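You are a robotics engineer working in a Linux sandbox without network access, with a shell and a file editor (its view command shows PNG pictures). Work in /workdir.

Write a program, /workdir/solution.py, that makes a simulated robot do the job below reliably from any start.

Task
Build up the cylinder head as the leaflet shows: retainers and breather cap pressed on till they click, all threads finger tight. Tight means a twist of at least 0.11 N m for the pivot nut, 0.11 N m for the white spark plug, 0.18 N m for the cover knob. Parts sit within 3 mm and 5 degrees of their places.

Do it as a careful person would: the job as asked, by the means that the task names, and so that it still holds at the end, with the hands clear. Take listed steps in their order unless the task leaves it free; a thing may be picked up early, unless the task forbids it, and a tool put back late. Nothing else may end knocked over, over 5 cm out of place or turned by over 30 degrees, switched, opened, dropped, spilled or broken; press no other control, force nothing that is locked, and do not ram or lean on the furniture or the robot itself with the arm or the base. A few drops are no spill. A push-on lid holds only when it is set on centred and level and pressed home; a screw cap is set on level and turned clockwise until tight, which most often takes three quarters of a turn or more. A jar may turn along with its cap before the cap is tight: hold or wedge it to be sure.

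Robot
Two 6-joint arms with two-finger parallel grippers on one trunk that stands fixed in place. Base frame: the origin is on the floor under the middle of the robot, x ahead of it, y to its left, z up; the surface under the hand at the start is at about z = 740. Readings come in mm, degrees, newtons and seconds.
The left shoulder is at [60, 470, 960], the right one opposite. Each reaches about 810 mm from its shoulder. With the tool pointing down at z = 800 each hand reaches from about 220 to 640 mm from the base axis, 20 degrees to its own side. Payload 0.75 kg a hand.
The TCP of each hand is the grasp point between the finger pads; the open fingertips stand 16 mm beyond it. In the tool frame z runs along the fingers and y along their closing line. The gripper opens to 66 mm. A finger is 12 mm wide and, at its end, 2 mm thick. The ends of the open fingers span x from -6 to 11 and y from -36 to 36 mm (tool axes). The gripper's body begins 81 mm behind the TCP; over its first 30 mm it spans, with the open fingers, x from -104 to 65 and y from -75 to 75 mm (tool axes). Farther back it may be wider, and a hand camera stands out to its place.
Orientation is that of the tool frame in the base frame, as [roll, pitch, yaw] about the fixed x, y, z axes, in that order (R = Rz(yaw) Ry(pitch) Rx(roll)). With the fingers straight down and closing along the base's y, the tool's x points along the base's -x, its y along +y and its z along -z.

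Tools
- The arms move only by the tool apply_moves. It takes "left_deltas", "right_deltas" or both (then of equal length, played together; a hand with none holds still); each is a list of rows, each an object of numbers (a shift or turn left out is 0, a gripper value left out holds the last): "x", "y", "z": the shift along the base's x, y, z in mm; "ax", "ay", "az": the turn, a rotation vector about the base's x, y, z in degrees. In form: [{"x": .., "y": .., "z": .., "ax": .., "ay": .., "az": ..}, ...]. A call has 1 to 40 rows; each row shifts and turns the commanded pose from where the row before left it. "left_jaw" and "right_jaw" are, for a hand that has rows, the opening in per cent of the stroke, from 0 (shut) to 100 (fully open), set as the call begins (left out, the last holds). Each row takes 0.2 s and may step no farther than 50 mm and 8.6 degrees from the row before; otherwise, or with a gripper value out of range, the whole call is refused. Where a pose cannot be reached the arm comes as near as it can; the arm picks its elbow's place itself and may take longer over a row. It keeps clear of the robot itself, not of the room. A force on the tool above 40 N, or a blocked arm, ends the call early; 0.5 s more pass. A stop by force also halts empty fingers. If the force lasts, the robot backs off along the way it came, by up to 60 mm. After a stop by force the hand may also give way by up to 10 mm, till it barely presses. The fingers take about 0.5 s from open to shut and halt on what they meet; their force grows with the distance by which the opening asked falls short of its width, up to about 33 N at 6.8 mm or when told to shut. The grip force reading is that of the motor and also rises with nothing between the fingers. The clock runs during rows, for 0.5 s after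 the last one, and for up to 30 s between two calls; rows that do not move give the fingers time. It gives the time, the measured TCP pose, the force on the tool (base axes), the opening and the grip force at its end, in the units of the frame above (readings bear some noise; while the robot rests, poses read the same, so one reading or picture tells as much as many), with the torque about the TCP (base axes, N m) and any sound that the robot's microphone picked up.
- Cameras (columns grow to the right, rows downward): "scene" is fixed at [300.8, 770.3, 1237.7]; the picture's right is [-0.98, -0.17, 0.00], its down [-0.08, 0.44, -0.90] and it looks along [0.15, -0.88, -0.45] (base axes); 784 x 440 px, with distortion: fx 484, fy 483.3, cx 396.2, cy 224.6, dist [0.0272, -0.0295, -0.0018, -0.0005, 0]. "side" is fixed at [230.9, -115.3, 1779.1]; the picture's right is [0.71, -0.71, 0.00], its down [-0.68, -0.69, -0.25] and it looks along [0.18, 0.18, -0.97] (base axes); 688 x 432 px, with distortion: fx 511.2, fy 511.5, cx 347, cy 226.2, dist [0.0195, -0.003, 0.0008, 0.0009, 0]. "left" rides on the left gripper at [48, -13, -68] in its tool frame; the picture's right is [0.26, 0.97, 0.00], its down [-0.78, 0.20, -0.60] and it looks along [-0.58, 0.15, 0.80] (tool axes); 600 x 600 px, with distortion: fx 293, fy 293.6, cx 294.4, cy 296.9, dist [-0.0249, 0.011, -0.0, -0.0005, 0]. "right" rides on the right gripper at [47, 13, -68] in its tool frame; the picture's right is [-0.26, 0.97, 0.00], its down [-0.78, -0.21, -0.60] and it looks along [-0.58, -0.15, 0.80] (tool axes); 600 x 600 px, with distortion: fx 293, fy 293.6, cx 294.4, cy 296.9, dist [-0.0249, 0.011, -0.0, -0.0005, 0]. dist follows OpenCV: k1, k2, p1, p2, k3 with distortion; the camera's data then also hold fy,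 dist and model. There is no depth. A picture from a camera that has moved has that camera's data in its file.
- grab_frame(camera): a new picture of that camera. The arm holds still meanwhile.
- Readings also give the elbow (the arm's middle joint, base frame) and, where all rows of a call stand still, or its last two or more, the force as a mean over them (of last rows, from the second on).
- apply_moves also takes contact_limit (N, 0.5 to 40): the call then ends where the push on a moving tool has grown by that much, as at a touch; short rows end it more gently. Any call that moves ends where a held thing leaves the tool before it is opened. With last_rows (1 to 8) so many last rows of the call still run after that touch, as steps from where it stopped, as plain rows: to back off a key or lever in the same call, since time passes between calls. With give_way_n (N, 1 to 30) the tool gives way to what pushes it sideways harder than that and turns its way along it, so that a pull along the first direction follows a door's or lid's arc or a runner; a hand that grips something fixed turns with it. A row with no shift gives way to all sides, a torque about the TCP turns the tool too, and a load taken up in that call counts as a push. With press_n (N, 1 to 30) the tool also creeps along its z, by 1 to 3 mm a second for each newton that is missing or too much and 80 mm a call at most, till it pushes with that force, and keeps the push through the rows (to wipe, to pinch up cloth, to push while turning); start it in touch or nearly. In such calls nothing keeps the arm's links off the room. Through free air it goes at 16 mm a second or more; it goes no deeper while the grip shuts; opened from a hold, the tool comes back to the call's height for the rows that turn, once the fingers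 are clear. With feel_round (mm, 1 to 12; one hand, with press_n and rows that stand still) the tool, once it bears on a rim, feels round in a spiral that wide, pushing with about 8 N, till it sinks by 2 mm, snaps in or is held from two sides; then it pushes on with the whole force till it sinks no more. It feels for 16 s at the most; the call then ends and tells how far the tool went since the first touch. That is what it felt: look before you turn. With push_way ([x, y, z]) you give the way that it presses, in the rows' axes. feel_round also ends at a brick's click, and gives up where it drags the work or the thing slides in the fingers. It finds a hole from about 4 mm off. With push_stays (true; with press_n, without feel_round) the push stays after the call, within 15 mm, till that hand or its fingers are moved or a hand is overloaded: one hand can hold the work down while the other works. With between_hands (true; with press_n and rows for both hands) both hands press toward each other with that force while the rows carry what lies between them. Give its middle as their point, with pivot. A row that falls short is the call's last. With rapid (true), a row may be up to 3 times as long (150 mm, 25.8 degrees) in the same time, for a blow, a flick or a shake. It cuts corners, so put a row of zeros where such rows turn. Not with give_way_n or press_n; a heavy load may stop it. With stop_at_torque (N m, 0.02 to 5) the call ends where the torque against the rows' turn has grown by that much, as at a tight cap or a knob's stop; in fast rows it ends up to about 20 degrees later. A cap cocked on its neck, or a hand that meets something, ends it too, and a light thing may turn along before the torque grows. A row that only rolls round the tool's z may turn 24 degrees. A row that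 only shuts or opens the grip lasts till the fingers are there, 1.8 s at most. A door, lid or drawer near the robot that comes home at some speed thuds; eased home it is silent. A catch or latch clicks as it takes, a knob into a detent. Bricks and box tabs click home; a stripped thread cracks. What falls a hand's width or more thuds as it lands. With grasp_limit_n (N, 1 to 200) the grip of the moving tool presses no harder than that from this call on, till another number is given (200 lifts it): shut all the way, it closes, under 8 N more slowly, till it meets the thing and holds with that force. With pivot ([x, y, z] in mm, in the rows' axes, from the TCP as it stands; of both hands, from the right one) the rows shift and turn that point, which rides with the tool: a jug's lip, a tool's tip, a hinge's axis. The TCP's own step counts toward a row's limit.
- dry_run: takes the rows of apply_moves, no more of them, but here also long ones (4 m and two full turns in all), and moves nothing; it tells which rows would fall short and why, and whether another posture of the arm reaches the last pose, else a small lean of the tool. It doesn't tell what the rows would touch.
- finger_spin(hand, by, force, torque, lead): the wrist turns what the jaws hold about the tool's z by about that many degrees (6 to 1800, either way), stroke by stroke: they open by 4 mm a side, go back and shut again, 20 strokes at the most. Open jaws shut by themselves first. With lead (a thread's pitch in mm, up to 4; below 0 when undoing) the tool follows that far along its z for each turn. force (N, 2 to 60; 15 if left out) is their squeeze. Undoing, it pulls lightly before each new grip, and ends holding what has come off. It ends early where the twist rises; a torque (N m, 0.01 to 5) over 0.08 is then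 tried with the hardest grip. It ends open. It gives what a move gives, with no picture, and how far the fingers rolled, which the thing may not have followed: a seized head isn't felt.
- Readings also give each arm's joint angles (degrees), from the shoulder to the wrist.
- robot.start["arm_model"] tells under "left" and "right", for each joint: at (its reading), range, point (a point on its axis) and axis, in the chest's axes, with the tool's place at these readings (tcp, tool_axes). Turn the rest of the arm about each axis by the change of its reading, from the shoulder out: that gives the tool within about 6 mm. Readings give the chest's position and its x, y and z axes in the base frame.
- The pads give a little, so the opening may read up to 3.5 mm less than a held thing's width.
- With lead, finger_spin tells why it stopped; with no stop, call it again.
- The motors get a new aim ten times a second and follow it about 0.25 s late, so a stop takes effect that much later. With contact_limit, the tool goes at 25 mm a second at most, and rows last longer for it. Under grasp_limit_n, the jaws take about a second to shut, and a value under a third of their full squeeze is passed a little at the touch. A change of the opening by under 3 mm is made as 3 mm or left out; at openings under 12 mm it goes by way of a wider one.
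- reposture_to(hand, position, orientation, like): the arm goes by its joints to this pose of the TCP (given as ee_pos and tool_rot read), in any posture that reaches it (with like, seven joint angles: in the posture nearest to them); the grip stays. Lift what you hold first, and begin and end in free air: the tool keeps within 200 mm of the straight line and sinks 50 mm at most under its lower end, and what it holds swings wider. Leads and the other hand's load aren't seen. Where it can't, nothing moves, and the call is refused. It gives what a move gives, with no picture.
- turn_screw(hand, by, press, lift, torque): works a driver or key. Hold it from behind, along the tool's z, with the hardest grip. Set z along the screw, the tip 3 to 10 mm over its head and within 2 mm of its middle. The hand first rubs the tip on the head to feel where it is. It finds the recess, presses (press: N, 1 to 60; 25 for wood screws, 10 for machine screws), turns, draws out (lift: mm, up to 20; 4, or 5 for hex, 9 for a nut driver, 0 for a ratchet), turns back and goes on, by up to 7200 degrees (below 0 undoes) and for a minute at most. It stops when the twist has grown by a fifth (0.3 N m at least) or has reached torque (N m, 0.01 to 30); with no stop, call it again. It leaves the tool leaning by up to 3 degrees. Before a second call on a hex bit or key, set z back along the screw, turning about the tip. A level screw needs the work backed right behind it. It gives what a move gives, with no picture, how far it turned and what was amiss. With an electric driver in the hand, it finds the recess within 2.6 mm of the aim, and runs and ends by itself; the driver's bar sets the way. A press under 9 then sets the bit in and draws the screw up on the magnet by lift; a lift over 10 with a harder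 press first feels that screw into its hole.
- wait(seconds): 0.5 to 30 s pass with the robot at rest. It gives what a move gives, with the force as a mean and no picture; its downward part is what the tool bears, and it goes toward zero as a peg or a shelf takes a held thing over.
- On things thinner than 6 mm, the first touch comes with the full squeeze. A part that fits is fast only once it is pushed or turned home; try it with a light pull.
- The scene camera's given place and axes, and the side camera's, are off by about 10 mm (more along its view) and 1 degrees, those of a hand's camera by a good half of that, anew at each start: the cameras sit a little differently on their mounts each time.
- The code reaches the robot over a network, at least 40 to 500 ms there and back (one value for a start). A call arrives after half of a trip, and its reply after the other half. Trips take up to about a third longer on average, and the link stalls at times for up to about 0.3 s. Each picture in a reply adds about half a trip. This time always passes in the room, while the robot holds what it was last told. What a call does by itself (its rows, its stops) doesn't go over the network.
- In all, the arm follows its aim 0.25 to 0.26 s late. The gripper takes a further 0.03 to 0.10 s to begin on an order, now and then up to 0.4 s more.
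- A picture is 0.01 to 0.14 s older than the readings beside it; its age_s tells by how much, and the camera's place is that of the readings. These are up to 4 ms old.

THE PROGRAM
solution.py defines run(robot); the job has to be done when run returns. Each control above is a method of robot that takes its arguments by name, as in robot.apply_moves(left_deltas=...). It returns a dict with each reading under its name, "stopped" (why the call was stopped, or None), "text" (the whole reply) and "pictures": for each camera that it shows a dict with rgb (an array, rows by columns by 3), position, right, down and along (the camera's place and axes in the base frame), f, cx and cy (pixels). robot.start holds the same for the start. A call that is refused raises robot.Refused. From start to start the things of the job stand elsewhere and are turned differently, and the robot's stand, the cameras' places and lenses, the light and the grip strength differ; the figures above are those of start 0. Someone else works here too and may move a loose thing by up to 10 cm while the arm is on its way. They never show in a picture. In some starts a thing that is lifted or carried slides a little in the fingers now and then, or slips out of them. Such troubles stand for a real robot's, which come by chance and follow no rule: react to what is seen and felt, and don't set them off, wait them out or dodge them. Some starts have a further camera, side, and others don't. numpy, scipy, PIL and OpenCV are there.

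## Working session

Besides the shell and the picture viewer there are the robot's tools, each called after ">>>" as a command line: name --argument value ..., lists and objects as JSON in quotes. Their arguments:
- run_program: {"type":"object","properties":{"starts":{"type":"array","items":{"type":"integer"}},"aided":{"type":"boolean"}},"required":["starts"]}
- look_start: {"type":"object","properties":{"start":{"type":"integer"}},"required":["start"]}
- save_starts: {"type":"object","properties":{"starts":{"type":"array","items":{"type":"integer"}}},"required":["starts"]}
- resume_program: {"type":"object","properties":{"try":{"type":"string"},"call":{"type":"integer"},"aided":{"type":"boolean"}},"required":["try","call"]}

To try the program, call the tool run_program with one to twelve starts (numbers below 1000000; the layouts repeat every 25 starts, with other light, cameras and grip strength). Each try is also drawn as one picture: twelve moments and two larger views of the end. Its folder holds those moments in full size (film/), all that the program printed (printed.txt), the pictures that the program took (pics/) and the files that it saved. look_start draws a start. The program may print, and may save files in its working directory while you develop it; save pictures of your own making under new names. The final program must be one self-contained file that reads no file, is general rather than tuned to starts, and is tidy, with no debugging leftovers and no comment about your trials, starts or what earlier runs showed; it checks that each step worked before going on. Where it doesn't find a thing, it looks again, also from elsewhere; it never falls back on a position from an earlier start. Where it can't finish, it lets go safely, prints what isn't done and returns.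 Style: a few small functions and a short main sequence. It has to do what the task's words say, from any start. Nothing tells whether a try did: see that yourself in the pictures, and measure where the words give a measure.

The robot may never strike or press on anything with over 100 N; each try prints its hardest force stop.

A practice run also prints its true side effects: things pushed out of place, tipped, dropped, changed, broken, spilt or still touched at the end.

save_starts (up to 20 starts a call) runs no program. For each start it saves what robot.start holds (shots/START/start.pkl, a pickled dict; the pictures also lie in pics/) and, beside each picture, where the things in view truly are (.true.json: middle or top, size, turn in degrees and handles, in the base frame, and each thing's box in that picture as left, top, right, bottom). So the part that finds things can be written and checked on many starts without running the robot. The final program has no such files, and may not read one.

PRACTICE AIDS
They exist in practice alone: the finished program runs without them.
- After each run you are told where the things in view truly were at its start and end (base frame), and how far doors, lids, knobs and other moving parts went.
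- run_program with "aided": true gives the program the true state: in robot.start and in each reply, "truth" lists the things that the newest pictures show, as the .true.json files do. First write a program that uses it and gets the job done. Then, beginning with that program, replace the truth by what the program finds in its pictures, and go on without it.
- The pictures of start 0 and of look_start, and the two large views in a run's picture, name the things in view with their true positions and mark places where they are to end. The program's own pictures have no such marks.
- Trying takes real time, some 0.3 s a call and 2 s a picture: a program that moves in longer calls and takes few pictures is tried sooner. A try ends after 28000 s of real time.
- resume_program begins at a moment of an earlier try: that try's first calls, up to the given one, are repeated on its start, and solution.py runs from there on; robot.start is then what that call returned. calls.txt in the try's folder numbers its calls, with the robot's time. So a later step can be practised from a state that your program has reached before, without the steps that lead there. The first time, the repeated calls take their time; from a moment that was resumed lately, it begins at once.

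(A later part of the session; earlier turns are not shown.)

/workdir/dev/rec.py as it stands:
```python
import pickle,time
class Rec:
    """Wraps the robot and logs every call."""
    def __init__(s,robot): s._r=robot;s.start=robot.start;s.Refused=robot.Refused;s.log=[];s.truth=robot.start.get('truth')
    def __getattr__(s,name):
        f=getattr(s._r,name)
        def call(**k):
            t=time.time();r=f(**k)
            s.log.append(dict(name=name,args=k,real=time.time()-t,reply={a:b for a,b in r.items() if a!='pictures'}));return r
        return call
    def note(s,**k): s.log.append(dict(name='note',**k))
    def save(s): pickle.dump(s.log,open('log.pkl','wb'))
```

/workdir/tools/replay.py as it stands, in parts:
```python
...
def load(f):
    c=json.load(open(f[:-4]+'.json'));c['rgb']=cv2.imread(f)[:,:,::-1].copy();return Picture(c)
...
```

>>> run_program --starts '[3]' --aided true

```text
start 3: the program ran to its end; ended at 215 s after 210 calls; force stops 3, the hardest at 52 N; side effects: none; picture: runs/009_start3/film.png
truly, at the start (base frame, mm): valve spring middle [290.0, 207.0, 761.0], turned 69.0 degrees; push rod middle [485.0, 250.0, 797.0], turned -90.0 degrees; rocker arm middle [533.0, 294.0, 756.0], turned -118.0 degrees; valve spring middle [275.0, 22.0, 761.0], turned -178.0 degrees; push rod middle [485.0, 300.0, 797.0], turned -90.0 degrees; rocker arm middle [370.0, 252.0, 757.0], turned -163.0 degrees; cork gasket middle [330.0, -65.0, 760.0], turned -90.0 degrees; rocker cover middle [338.0, -186.0, 783.0], turned 1.0 degrees; spring retainer middle [258.0, 97.0, 754.0], turned 1.0 degrees; pivot nut middle [375.0, 358.0, 757.0], turned 21.0 degrees; spring retainer middle [452.0, 244.0, 754.0], turned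 -170.0 degrees; pivot nut middle [462.0, 412.0, 757.0], turned 70.0 degrees; white spark plug middle [541.0, -4.0, 751.0], turned -5.0 degrees; cover knob middle [536.0, -147.0, 753.0], turned -127.0 degrees; breather cap middle [553.0, 64.0, 749.0], turned -2.0 degrees; cylinder head middle [405.0, 100.0, 824.0], turned -90.0 degrees
truly, at the end (base frame, mm): valve spring middle [480.0, 254.0, 857.0], turned 44.0 degrees; push rod middle [572.0, 373.0, 797.0], turned -92.0 degrees; rocker arm middle [638.0, 361.0, 747.0], turned 175.0 degrees; valve spring middle [475.0, 215.0, 857.0], turned -130.0 degrees; push rod middle [574.0, 423.0, 797.0], turned -93.0 degrees; rocker arm middle [458.0, 380.0, 757.0], turned -165.0 degrees; cork gasket middle [404.0, 65.0, 760.0], turned -92.0 degrees; rocker cover middle [406.0, -56.0, 783.0], turned -2.0 degrees; spring retainer middle [480.0, 254.0, 873.0], turned 54.0 degrees; pivot nut middle [467.0, 486.0, 757.0], turned 18.0 degrees; spring retainer middle [475.0, 215.0, 872.0], turned 142.0 degrees; pivot nut middle [556.0, 536.0, 757.0], turned 68.0 degrees; white spark plug middle [617.0, 67.0, 750.0], turned -6.0 degrees; cover knob middle [591.0, -96.0, 753.0], turned -122.0 degrees; breather cap middle [621.0, 119.0, 752.0], turned 97.0 degrees; cylinder head middle [481.0, 234.0, 824.0], turned -97.0 degrees
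```

```bash
cd /workdir && cut -c1-330 runs/009_start3/log.txt | head -90
```

```text
1 look left 0.9743589743589743 0.9452332657200812
2 look right 1.0 0.8961794019933554
3 valve spring (np.float64(1.9241869734528647), 0, '[-115.  107.    0.] z[0. 0.] yaw -6', '[-4. 20. 96.] z[0. 0.] yaw -15')
5  pre 0.87 0.96 fit [-114.8  107.5   -0.7] z[-3.1 -1.2] yaw -7 0.92 | valve spring [-115.  107.    0.] yaw 159.0 tilt 0
7  near 0.94 fit [-114.5  107.7   -1.5] z[-3.6 -1. ] yaw -7 0.91 miss [-0.9 -0.3  1.9]
8   miss [ 0.2 -1.9  1.8]
12  at True 0.93 miss [-0.1  0.4 -0.3]
13  shut pad [-115.8  107.1   16.2] F [3.6, -5.0, 0.1] T [0.1, 0.03, 0.01] gap 17.9 gf 26.1 None left joints allow a turn about the tool's z of: [210.0, -130.0]
15  held gap 17.9 0.95 inhand [ 0.3  0.2  2.6  1.  -4.5  0.9] 0.76 pred [-115.8  107.8   24.1] z[ 0.3 -0.3] yaw -6 | valve spring [-117.  108.   24.] yaw 159.0 tilt 0
17  hover 0.94 inhand [ 0.5  0.2 -0.  -0.6  1.1 -0.6] 0.79 pred [ -3.8  19.8 155. ] z[-0.1  0.3] yaw -15 fit [ -4.6  20.4 155. ] z[ 0.9 -0.6] yaw -14 | valve spring [ -5.  20. 154.] yaw 150.0 tilt 0
19  hover 0.92 inhand [ 1.3 -0.1 -0.6 -1.2 -1.4  0.1] 0.65 pred [ -3.   17.8 144.2] z[-0.1  0.3] yaw -15 fit [ -3.8  18.3 144.8] z[-1.8 -0.5] yaw -15 | valve spring [ -4.  18. 144.] yaw 149.0 tilt 0
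21  hover 0.89 inhand [ 1.4 -0.1 -0.8 -1.4 -1.5  0.3] 0.65 pred [ -4.8  19.7 133.5] z[-0.2  0.3] yaw -15 fit [ -5.7  20.2 134.3] z[-2.  -0.7] yaw -16 | valve spring [ -6.  20. 133.] yaw 149.0 tilt 0
28  over False 0.88 pred [ -4.2  19.1 132.9] z[0.2 0.1] yaw -15 | valve spring [ -6.  19. 133.] yaw 149.0 tilt 0
30  down to 110 [ -2.1  18.3 114.3] z[-0.5  0.6] yaw -15 pad [ -3.2  18.8 130.4] F [-0.7, 0.2, 1.3] T [0.04, 0.14, -0.07] gap 17.9 gf 26.0 None left joints allow a turn about the tool's z of: [200.0, -140.0] | valve spring [ -3.  19. 114.] yaw 150.0 tilt 1
32  down to 96 [-2.6 19.5 96.9] z[-0.4  0.1] yaw -15 pad [ -3.4  19.8 112.9] F [1.3, -0.1, 2.7] T [0.03, 0.13, 0.08] gap 17.9 gf 26.2 None left joints allow a turn about the tool's z of: [200.0, -140.0] | valve spring [-4. 20. 97.] yaw 150.0 tilt 0
33  open pad [ -3.9  20.  111.5] F [-0.4, -0.1, 3.2] T [0.06, 0.07, 0.06] gap 23.9 gf 0.0 None left joints allow a turn about the tool's z of: [200.0, -140.0]
35  after valve spring [-4. 20. 96.] yaw 150.0 tilt 0
35 saved 0
35 valve spring (np.float64(2.00690967045633), 0, '[-130.  -78.    0.] z[0. 0.] yaw -58', '[ -4. -20.  96.] z[0. 0.] yaw 0')
37  pre 0.81 0.96 fit [-129.4  -78.7   -0.4] z[-2.4  2. ] yaw -59 0.88 | valve spring [-130.  -78.    0.] yaw -88.0 tilt 0
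39  near 0.83 fit [-129.3  -78.9   -0.6] z[-3.2  3.5] yaw -57 0.91 miss [-1.2  2.2 -2.3]
40   miss [-1.6  0.1 -0.3]
43  at True 0.85 miss [ 0.2  0.1 -0.3]
44  shut pad [-130.4  -78.3   16.2] F [1.3, -1.0, 0.2] T [0.03, -0.03, 0.07] gap 18.4 gf 25.6 None left joints allow a turn about the tool's z of: [180.0, -170.0]
46  held gap 18.4 0.88 inhand [-0.4  0.1  1.4 -2.6 -6.2 -0.2] 0.89 pred [-130.8  -77.1   18.4] z[ 0.  -0.1] yaw -58 | valve spring [-131.  -77.   19.] yaw -88.0 tilt 0
48  hover 0.97 inhand [-0.6 -0.1  1.4 -1.  -6.4  1.4] 0.91 pred [ -4.4 -19.5 157.8] z[-0.4  0. ] yaw -0 fit [ -2.  -19.4 156.5] z[-6.8 -0.8] yaw -2 | valve spring [-4. 20. 96.] yaw 150.0 tilt 0
50  hover 0.94 inhand [-1.1 -0.   2.  -1.3 -7.3 -1. ] 0.90 pred [ -5.3 -20.2 138.8] z[ 0.4 -0.4] yaw -0 fit [ -2.2 -19.8 136.9] z[-6.9 -1.8] yaw 1 | valve spring [-4. 20. 96.] yaw 150.0 tilt 0
52  hover 0.94 inhand [-1.  -0.   1.9 -1.5 -7.4  0.2] 0.90 pred [ -4.8 -20.4 133.6] z[ 0.2 -0.2] yaw -0 fit [ -1.7 -20.  131.9] z[-7.2 -1.7] yaw -0 | valve spring [-4. 20. 96.] yaw 150.0 tilt 0
57  over True 0.94 pred [ -3.3 -20.  131.7] z[-0.  0.] yaw -0 | valve spring [-4. 20. 96.] yaw 150.0 tilt 0
59  down to 110 [ -2.5 -20.3 109.9] z[-0.2  0.2] yaw 0 pad [ -2.3 -19.7 126. ] F [2.0, -1.3, 3.9] T [0.06, 0.07, -0.09] gap 18.4 gf 25.8 None left joints allow a turn about the tool's z of: [220.0, -120.0] | valve spring [ -2. -20. 110.] yaw -30.0 tilt 1
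61  down to 96 [ -4.  -20.4  95.8] z[-0.2  0.1] yaw 0 pad [ -4.  -20.1 112.1] F [3.0, -2.6, 6.9] T [0.13, 0.21, -0.1] gap 18.4 gf 25.9 None left joints allow a turn about the tool's z of: [220.0, -120.0] | valve spring [ -4. -20.  97.] yaw -29.0 tilt 1
62  open pad [ -4.  -19.6 112. ] F [-2.5, 4.3, -0.3] T [-0.11, -0.05, -0.05] gap 24.4 gf 0.0 None left joints allow a turn about the tool's z of: [220.0, -120.0]
64  after valve spring [ -4. -19.  96.] yaw -31.0 tilt 0
64 saved 1
64 spring retainer (np.float64(3.169935918051713), 0, '[-147.    -3.     0.5] z[0. 0.] yaw -59', '[ -4.  20. 118.] z[0. 0.] yaw -15')
66  pre 0.82 0.90 fit [-146.9   -2.9    0.8] z[ 0.8 -0.6] yaw -58 0.99 | spring retainer [-147.    -3.     0.5] yaw 91.0 tilt 0
68  near 0.86 fit [-147.    -2.7    0.8] z[-1.4  1.2] yaw -58 0.94 miss [-0.  -0.7  1.2]
69   miss [ 0.   0.2 -0.4]
70  at True 0.87 miss [-0.1 -0.  -0.2]
71  shut pad [-146.8   -3.     7.1] F [1.8, 0.1, 7.2] T [0.09, 0.16, -0.05] gap 19.8 gf 25.3 None left joints allow a turn about the tool's z of: [170.0, -170.0]
73  held gap 19.8 0.95 inhand [ 0.3 -0.1  0.1  0.2 -2.1 -0.1] 0.95 pred [-148.2   -2.4   23.4] z[-0.1 -0.2] yaw -59 | spring retainer [-149.    -2.    23.5] yaw 91.0 tilt 0
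75  hover 0.95 inhand [ 0.4 -0.  -0.  -0.3 -1.5 -0.1] 0.93 pred [ -7.2  22.1 153.4] z[-0.1 -0.2] yaw -15 fit [ -7.4  22.2 153.4] z[-1.7 -0.1] yaw -15 | spring retainer [ -7.   22.  152.5] yaw 135.0 tilt 0
77  hover 0.88 inhand [ 0.4  0.  -0.  -0.  -1.1  0.3] 0.91 pred [ -5.   18.7 140.5] z[ 0.1 -0.1] yaw -15 fit [ -5.2  18.8 140.5] z[-0.9  0.1] yaw -15 | spring retainer [ -5.   19.  139.5] yaw 135.0 tilt 0
79  hover 0.88 inhand [ 0.3 -0.   0.2  0.4 -1.5  0.4] 0.93 pred [ -2.7  18.2 134.5] z[-0.1  0.2] yaw -15 fit [ -2.8  18.1 134.4] z[-1.5  0.9] yaw -15 | spring retainer [ -3.   18.  134.5] yaw 135.0 tilt 0
86  over False 0.85 pred [ -2.9  19.  131.2] z[-0.2  0.2] yaw -15 | spring retainer [ -3.   19.  130.5] yaw 135.0 tilt 1
88  down to 120 [ -4.   20.1 122.1] z[ 0.2 -0.1] yaw -15 pad [ -3.8  20.4 128.6] F [-0.4, -0.4, 5.7] T [0.07, 0.04, 0.11] gap 19.7 gf 26.0 None left joints allow a turn about the tool's z of: [200.0, -140.0] | spring retainer [ -4.   20.  121.5] yaw 137.0 tilt 9
90  down to 115 [ -3.9  19.7 119.6] z[-0.2  0.2] yaw -15 pad [ -3.9  19.7 126.1] F [1.9, -2.5, 14.0] T [0.15, 0.26, 0.09] gap 19.5 gf 26.1 None left joints allow a turn about the tool's z of: [200.0, -140.0] | spring retainer [ -4.   20.  119.5] yaw 139.0 tilt 0
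92  down to 110 [ -2.5  19.4 116.1] z[-0.8  0.7] yaw -15 pad [ -2.6  19.7 122.6] F [-0.2, -0.2, 17.3] T [0.17, 0.27, 0.06] gap 19.2 gf 25.9 None left joints allow a turn about the tool's z of: [200.0, -140.0] | spring retainer [ -4.   20.  119.5] yaw 147.0 tilt 0
94  down to 105 [ -2.1  19.3 106.1] z[-0.5  0.4] yaw -15 pad [ -2.   19.7 112.8] F [-0.2, 1.0, 18.0] T [0.06, 0.09, -0.03] gap 18.0 gf 26.3 None left joints allow a turn about the tool's z of: [200.0, -140.0] heard: snap | spring retainer [ -4.   20.  118.5] yaw 147.0 tilt 0
96  down to 98 [-2.7 19.5 98.2] z[-0.   0.1] yaw -15 pad [ -2.5  19.5 105. ] F [-1.5, 2.5, 16.7] T [-0.06, -0.01, -0.02] gap 18.0 gf 26.0 None left joints allow a turn about the tool's z of: [200.0, -140.0] | spring retainer [ -4.   20.  118.5] yaw 147.0 tilt 0
98  down to 90 [-2.5 19.2 94.8] z[-0.3  0.2] yaw -15 pad [ -2.5  19.3 101.2] F [-0.6, 1.6, 21.7] T [0.18, 0.22, -0.08] gap 18.0 gf 26.0 None left joints allow a turn about the tool's z of: [200.0, -140.0] | spring retainer [ -4.   20.  118.5] yaw 147.0 tilt 0
99  open pad [ -3.5  16.2 101.4] F [0.5, 0.8, 22.0] T [0.24, 0.08, -0.08] gap 24.0 gf 0.6 None left joints allow a turn about the tool's z of: [200.0, -140.0]
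101  after spring retainer [ -4.   20.  118.5] yaw 147.0 tilt 0
101 saved 2
101 spring retainer (np.float64(3.314968962311175), 12, '[ 47.  144.    0.5] z[ 0. -0.] yaw -5', '[ -4. -20. 118.] z[ 0. -0.] yaw -15')
103  pre 0.91 0.99 fit [ 46.6 144.4   0.5] z[1.  0.4] yaw -5 0.94 | spring retainer [ 47.  144.    0.5] yaw -80.0 tilt 0
105  near 0.89 fit [ 46.6 144.4   0.4] z[1.6 0.9] yaw -4 0.90 miss [-2.   1.2 -1.4]
106   miss [ 1.  -0.7  0.1]
108  at True 0.90 miss [0.3 0.3 0.4]
109  shut pad [ 46.5 144.2   6.3] F [-6.5, 4.6, 3.7] T [-0.1, -0.07, -0.03] gap 19.9 gf 26.1 None left joints allow a turn about the tool's z of: [210.0, -140.0]
111  held gap 19.9 0.91 inhand [ 0.1 -0.   0.9  1.   0.8 -1.2] 0.93 pred [ 47.9 143.8  24.6] z[-0.4  0.1] yaw -5 | spring retainer [ 48.  144.   24.5] yaw -80.0 tilt 0
113  hover 0.92 inhand [ 0.3  0.   0.6 -0.2  2.1  0.4] 0.96 pred [ -8.2 -21.3 156.8] z[0.6 0.2] yaw -15 fit [ -8.6 -21.1 156.2] z[ 2.6 -0.6] yaw -15 | spring retainer [ -4.   20.  118.5] yaw 147.0 tilt 0
115  hover 0.90 inhand [ 0.2  0.1  0.9 -0.   1.7 -0.4] 0.95 pred [ -3.  -18.3 140.1] z[0.2 0.1] yaw -15 fit [ -3.2 -18.1 139.2] z[ 1.9 -0.3] yaw -15 | spring retainer [ -3.  -18.  139.5] yaw -90.0 tilt 0
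117  hover 0.89 inhand [ 0.3  0.   0.7 -0.2  2.  -0.3] 0.93 pred [ -2.2 -18.5 133. ] z[-0.3 -0.1] yaw -15 fit [ -2.6 -18.3 132.2] z[ 1.5 -0.6] yaw -14 | spring retainer [ -2.  -18.  132.5] yaw -90.0 tilt 1
119  over True 0.86 pred [ -4.1 -19.9 130.2] z[0.1 0.3] yaw -15 | spring retainer [ -4.  -20.  129.5] yaw -90.0 tilt 0
121  down to 120 [ -4.7 -20.1 120.5] z[-0.1 -0. ] yaw -15 pad [ -4.9 -19.8 126.1] F [1.8, -2.6, 7.2] T [0.06, 0.15, 0.07] gap 19.9 gf 26.0 None left joints allow a turn about the tool's z of: [210.0, -130.0] | spring retainer [ -4.  -20.  119.5] yaw -90.0 tilt 0
123  down to 115 [ -4.3 -20.6 120.3] z[-0.5  0.4] yaw -15 pad [ -4.6 -20.2 125.9] F [-0.5, -2.4, 14.0] T [0.2, 0.1, -0.1] gap 19.9 gf 25.8 None left joints allow a turn about the tool's z of: [210.0, -130.0] | spring retainer [ -4.  -20.  119.5] yaw -90.0 tilt 0
125  down to 110 [ -3.8 -20.5 115.3] z[-0.4  0.3] yaw -15 pad [ -4.1 -20.3 121.4] F [-3.4, 3.2, 16.4] T [0.1, 0.07, -0.03] gap 19.9 gf 25.8 None left joints allow a turn about the tool's z of: [210.0, -130.0] heard: snap | spring retainer [ -4.  -20.  118.5] yaw -92.0 tilt 0
127  down to 105 [ -2.4 -20.8 107. ] z[-0.3  0.3] yaw -15 pad [ -2.6 -20.5 113. ] F [-0.1, -2.3, 19.9] T [0.29, 0.12, -0.04] gap 18.1 gf 26.4 None left joints allow a turn about the tool's z of: [210.0, -130.0] | spring retainer [ -4.  -20.  118.5] yaw -94.0 tilt 0
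129  down to 98 [ -1.8 -21.4 104.7] z[-0.3  0.8] yaw -15 pad [ -2.1 -21.1 110.4] F [-2.4, 1.9, 25.9] T [0.28, 0.07, -0.05] gap 18.1 gf 25.9 None left joints allow a turn about the tool's z of: [210.0, -130.0] | spring retainer [ -4.  -20.  118.5] yaw -94.0 tilt 0
131  down to 90 [ -0.9 -21.6  98.4] z[-0.7  0.4] yaw -15 pad [ -1.5 -21.5 104.1] F [-2.5, 2.8, 30.2] T [0.07, 0.22, -0.11] gap 17.8 gf 26.3 None left joints allow a turn about the tool's z of: [210.0, -130.0] | spring retainer [ -4.  -20.  118.5] yaw -94.0 tilt 0
132  open pad [ -1.1 -20.3 104.1] F [-1.4, 4.8, 35.0] T [0.01, -0.02, 0.15] gap 20.1 gf 0.0 None left joints allow a turn about the tool's z of: [210.0, -130.0]
134  after spring retainer [ -4.  -20.  118.5] yaw -94.0 tilt 0
134 saved 3
134 push rod (np.float64(1.0402762420485927), 0, '[ 80. 150.   0.] z[0. 0.] yaw -75', '[42. 20. 34.] z[0. 0.] yaw 0')
136  pre 0.20 0.88 fit [ 77.9 151.5   0. ] z[ 1.1 -0.5] yaw -75 0.18 | push rod [180. 259.   0.] yaw -3.0 tilt 2
138  near 0.11 fit [ 78.1 151.6  -0. ] z[-0.2 -0.4] yaw -75 0.23 miss [  3.9  16.3 -21.6]
139   miss [  5.9  17.3 -35.6]
145  at False 0.17 miss [  3.5  18.  -29.4]
146  shut pad [ 77.7 132.5 113.8] F [-14.9, 4.5, 28.4] T [-0.16, 0.2, -1.55] gap 3.0 gf 26.2 None left joints allow a turn about the tool's z of: [120.0, -220.0] stops so far: 3, the hardest at 52 N
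148  held gap 0.0 0.12 inhand [ 0.7 -0.1  0.2  0.2  0.6 -1.4] 0.27 pred [ 69.5 154.9   5.9] z[ 2.7 -0.7] yaw -72 | push rod [168. 273.   0.] yaw -2.0 tilt 1
150  hover 0.22 inhand [ 1.6  0.3 -0.4 -0.2 -1.8  3.6] 0.31 pred [ 47.4  39.2 127.3] z[ 0.1 -0.7] yaw 2 fit [ 49.5  40.9 127.3] z[-1.6 -0.9] yaw -2 | push rod [167. 273.   0.] yaw -2.0 tilt 0
152  hover 0.18 inhand [ 0.1 -0.1  0.2 -1.8 -0.3 -1.2] 0.29 pred [ 43.4  19.7 109.2] z[-0.  -0.1] yaw 0 fit [ 44.1  22.7 109.1] z[-0.5 -1.9] yaw 2 | push rod [167. 273.   0.] yaw -2.0 tilt 0
154  hover 0.16 inhand [-0.6 -0.1  0.1 -1.8  1.1 -0.5] 0.29 pred [41.8 19.2 95.1] z[ 0.4 -0.2] yaw 0 fit [40.4 22.6 95.5] z[ 1.3 -2.1] yaw 1 | push rod [167. 273.   0.] yaw -2.0 tilt 0
161  over False 0.19 pred [ 41.8  19.4 103.2] z[-0.1  0.1] yaw -0 | push rod [167. 273.   0.] yaw -2.0 tilt 0
163  down to 88 [44.2 18.  90.7] z[-0.3  0.3] yaw 0 pad [ 60.   13.2 204.7] F [10.0, -9.9, 3.4] T [0.02, 0.13, -0.11] gap 0.0 gf 19.1 None left joints allow a turn about the tool's z of: [210.0, -130.0] stops so far: 3, the hardest at 52 N | push rod [167. 273.   0.] yaw -2.0 tilt 0
165  down to 60 [41.6 20.3 56.2] z[ 0.1 -0. ] yaw 0 pad [ 58.5  14.9 169.9] F [6.1, -6.0, -0.7] T [-0.07, -0.04, -0.08] gap 0.0 gf 19.1 None left joints allow a turn about the tool's z of: [210.0, -130.0] stops so far: 3, the hardest at 52 N | push rod [167. 273.   0.] yaw -2.0 tilt 0
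167  down to 42 [42.4 20.6 44.1] z[ 0.  -0.1] yaw 0 pad [ 58.7  15.3 157.8] F [1.9, -1.1, 3.5] T [0.07, 0.1, 0.11] gap 0.0 gf 19.7 None left joints allow a turn about the tool's z of: [210.0, -130.0] stops so far: 3, the hardest at 52 N | push rod [167. 273.   0.] yaw -2.0 tilt 0
169  down to 32 [41.1 21.8 31.1] z[ 0.1 -0.1] yaw 0 pad [ 57.8  16.1 144.9] F [2.2, -1.4, 2.5] T [0.09, 0.09, 0.06] gap 0.0 gf 19.5 None left joints allow a turn about the tool's z of: [210.0, -130.0] stops so far: 3, the hardest at 52 N | push rod [167. 273.   0.] yaw -2.0 tilt 0
170  open pad [ 57.4  16.3 144.3] F [-0.2, -0.2, 2.3] T [-0.04, 0.0, 0.1] gap 6.0 gf 0.0 None left joints allow a turn about the tool's z of: [210.0, -130.0] stops so far: 3, the hardest at 52 N
```

View /workdir/runs/009_start3/film.png

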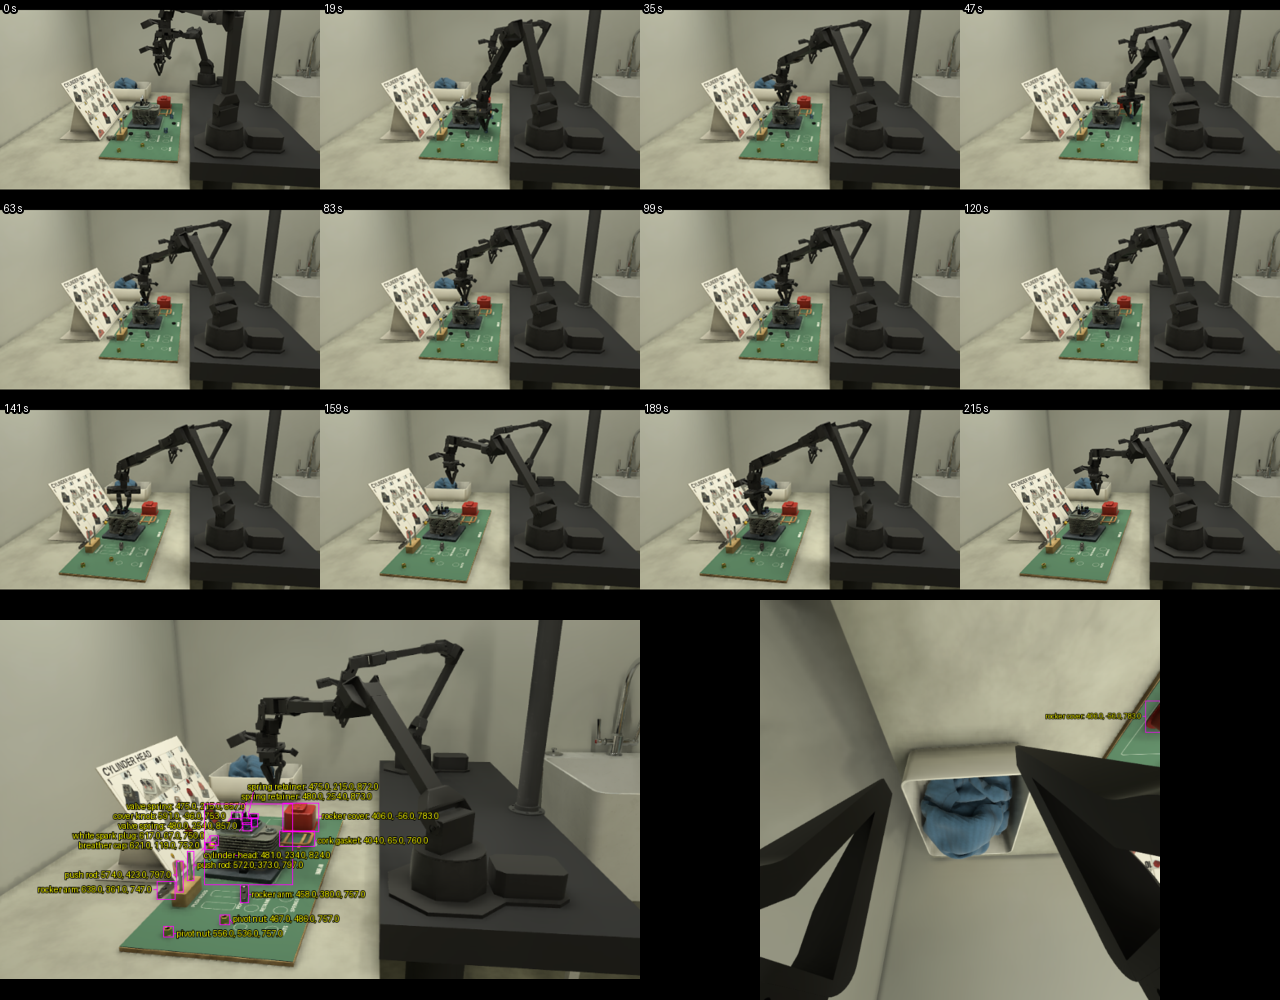

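```bash
cd /workdir
python - <<'E'
import pickle,numpy as np
np.set_printoptions(suppress=True,linewidth=200,precision=2)
L=[e for e in pickle.load(open('runs/009_start3/log.pkl','rb')) if e['name']!='note']
print(L[93]['reply'].keys());print(L[93]['reply']['text'][:900])
for n in (130,131,132,134): print(n+1,L[n]['reply']['left_ee_pos'],L[n]['reply']['left_force'],np.sum([[r.get(k,0) for k in 'xyz'] for r in L[n]['args']['left_deltas']],0))
q=None
for n,e in enumerate(L[:90]):
    if e['name']=='apply_moves' and 'left_deltas' in e['args']:
        r=e['reply'];q1=np.array(r['left_joint angles'])[[0,1,3,4,5,6]];p1=np.array(r['left_ee_pos'])
        d=np.sum([[r.get(k,0) for k in('x','y','z','ax','ay','az')] for r in e['args']['left_deltas']],0)
        if q is not None and (18<n<28 or 76<n<86): print(n+1,'cmd',d,'got',p1-p,'dq',q1-q)
        q,p=q1,p1
print(np.mean([e['real'] for e in L if e['name']=='grab_frame']),np.mean([e['real'] for e in L if e['name']!='grab_frame']))
E
```

```text
dict_keys(['stopped', 'text', 'taken', 'truth'])
takenTraceback (most recent call last):
  File "<stdin>", line 5, in <module>
KeyError: 'left_ee_pos'
```

```bash
cd /workdir && python - <<'E'
import pickle,numpy as np
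np.set_printoptions(suppress=True,linewidth=200,precision=2)
L=[e for e in pickle.load(open('runs/009_start3/log.pkl','rb')) if e['name']!='note']
print(L[92]['reply'].keys());print(L[92]['reply']['text'][:900])
for n in (129,131,132,134): print(n+1,L[n]['reply']['left_ee_pos'],L[n]['reply']['left_force'],np.sum([[r.get(k,0) for k in 'xyz'] for r in L[n]['args']['left_deltas']],0))
q=None
for n,e in enumerate(L[:90]):
    if e['name']=='apply_moves' and 'left_deltas' in e['args']:
        r=e['reply'];q1=np.array(r['left_joint angles'])[[0,1,3,4,5,6]];p1=np.array(r['left_ee_pos'])
        d=np.sum([[r.get(k,0) for k in('x','y','z','ax','ay','az')] for r in e['args']['left_deltas']],0)
        if q is not None and (16<n<28 or 74<n<86): print(n+1,'cmd',d,'got',p1-p,'dq',q1-q)
        q,p=q1,p1
print(np.mean([e['real'] for e in L if e['name']=='grab_frame']),np.mean([e['real'] for e in L if e['name']!='grab_frame']))
E
```

```text
dict_keys(['stopped', 'text', 'time_s', 'left_ee_pos', 'left_tool_rot', 'left_force', 'left_wrist_torque', 'left_finger_gap', 'left_gripper_force', 'left_joint angles', 'left_elbow', 'right_ee_pos', 'right_tool_rot', 'right_force', 'right_wrist_torque', 'right_finger_gap', 'right_gripper_force', 'right_joint angles', 'right_elbow', "left joints allow a turn about the tool's z of", 'chest position', 'chest axes', 'heard', 'truth'])
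time_s: 93.9
left_ee_pos: [407.6, 123.1, 874.1]
left_tool_rot: [180.0, -0.7, 165.5]
left_force: [-0.2, 1.0, 18.0]
left_wrist_torque: [0.06, 0.09, -0.03]
left_finger_gap: 18.0
left_gripper_force: 26.3
left_joint angles: [44.8, 32.9, 0.0, 77.8, 0.4, 70.0, 30.2]
left_elbow: [211.0, 319.9, 1179.9]
right_ee_pos: [312.3, -425.1, 1007.8]
right_tool_rot: [-180.0, 10.4, -170.0]
right_force: [1.6, 0.0, -0.2]
right_wrist_torque: [0.01, 0.0, -0.01]
right_finger_gap: 66.0
right_gripper_force: 0.1
right_joint angles: [10.1, -25.4, 0.0, 125.4, -0.1, 69.7, 0.1]
right_elbow: [-14.0, -483.1, 1256.9]
left joints allow a turn about the tool's z of: [200.0, -140.0]
chest position: [-0.2, -0.0, 960.0]
chest axes: [[1.0, 0.0, 0.0003], [0.0, 1.0, 0.0], [-0.0003, 0.0, 1.0]]
heard: snap
130 [407.2, 84.0, 864.9] [-2.5, 2.8, 30.2] [ -3.47  -0.21 -14.78]
132 [407.6, 85.0, 864.9] [-1.4, 4.8, 35.0] [0 0 0]
133 [397.9, 89.9, 869.9] [3.9, -4.0, -8.8] [ 1.08 -1.51 57.31]
135 [464.2, 217.4, 883.5] [4.0, -16.4, -6.7] [ 88.26 166.16  11.82]
18 cmd [ -4.52  -1.59 -17.1    0.59   0.37  -0.74] got [  0.8  -2.  -10.8] dq [ 0.1  0.8  0.7 -0.1 -1.6 -0.3]
20 cmd [  1.97   4.8  -10.63   0.3    0.18   0.86] got [ -1.8   2.  -10.8] dq [ 0.   0.   2.   0.  -2.1  0. ]
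22 cmd [ 0.94  0.16 -2.48  0.27  0.17  0.23] got [-1.4  2.2 -5.9] dq [-0.1  0.8  0.   0.   0.7  0. ]
23 cmd [-0.17 -5.46 10.51 -1.23 -1.35 -0.33] got [ 2.8 -1.3  1.9] dq [ 0.   0.  -0.4 -0.3 -0.3  0. ]
24 cmd [-2.12  0.51 -0.79 -0.06  0.21  0.21] got [ 1.  -1.6 -0.7] dq [ 0.1 -0.1  0.1  0.  -0.7  0.5]
25 cmd [-1.53  0.57  2.28 -0.06  0.29 -0.3 ] got [-1.6  1.   1. ] dq [ 0.  -0.1  0.1  0.1  0.4  0. ]
26 cmd [ 4.36  0.54  3.96 -0.59 -0.33  0.14] got [-1.7 -0.9  1.1] dq [ 0.  -0.1 -0.1  0.5  0.3 -0.6]
27 cmd [ 1.81  0.43  0.32  0.04 -0.45  0.32] got [ 1.7 -0.4  2.1] dq [ 0.   0.  -0.3 -0.2  0.2  0. ]
76 cmd [  1.71  -0.68 -15.41   0.12   0.46  -0.36] got [  2.7  -3.3 -12.7] dq [ 0.   1.6 -0.3  0.2 -1.2 -0.1]
78 cmd [ 0.84  1.42 -8.55  0.03  0.04 -0.07] got [ 2.  -0.6 -5.9] dq [-0.2  0.5  0.4  0.  -1.3 -0.2]
80 cmd [-0.56  1.44  3.17 -0.33 -0.51 -0.05] got [-1.2  2.2 -4.7] dq [ 0.   0.   1.  -0.1 -0.7 -0.1]
81 cmd [ 1.61 -1.65  3.18 -0.32 -0.3  -0.01] got [-1.   0.8  0.1] dq [ 0.   0.  -0.1  0.1  0.4 -0.1]
82 cmd [ 1.23 -1.09  1.07 -0.24 -0.37  0.31] got [ 1.7 -0.6  0.1] dq [ 0.   0.   0.  -0.2 -0.3  0.1]
83 cmd [-0.69 -0.72  0.87 -0.2   0.08  0.01] got [ 0.1 -0.1  0.3] dq [0.  0.  0.  0.  0.  0.2]
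84 cmd [-0.73 -0.24  0.54 -0.05  0.15 -0.34] got [-1.  -1.   1.2] dq [ 0.   0.  -0.3  0.3  0.3 -0.2]
85 cmd [-1.15  2.18 -3.2   0.47  0.17 -0.1 ] got [ 1.2 -0.1 -0.6] dq [ 0.  -0.1  0.2 -0.1 -0.5  0. ]
1.5479721903800965 2.2819535328791694
```

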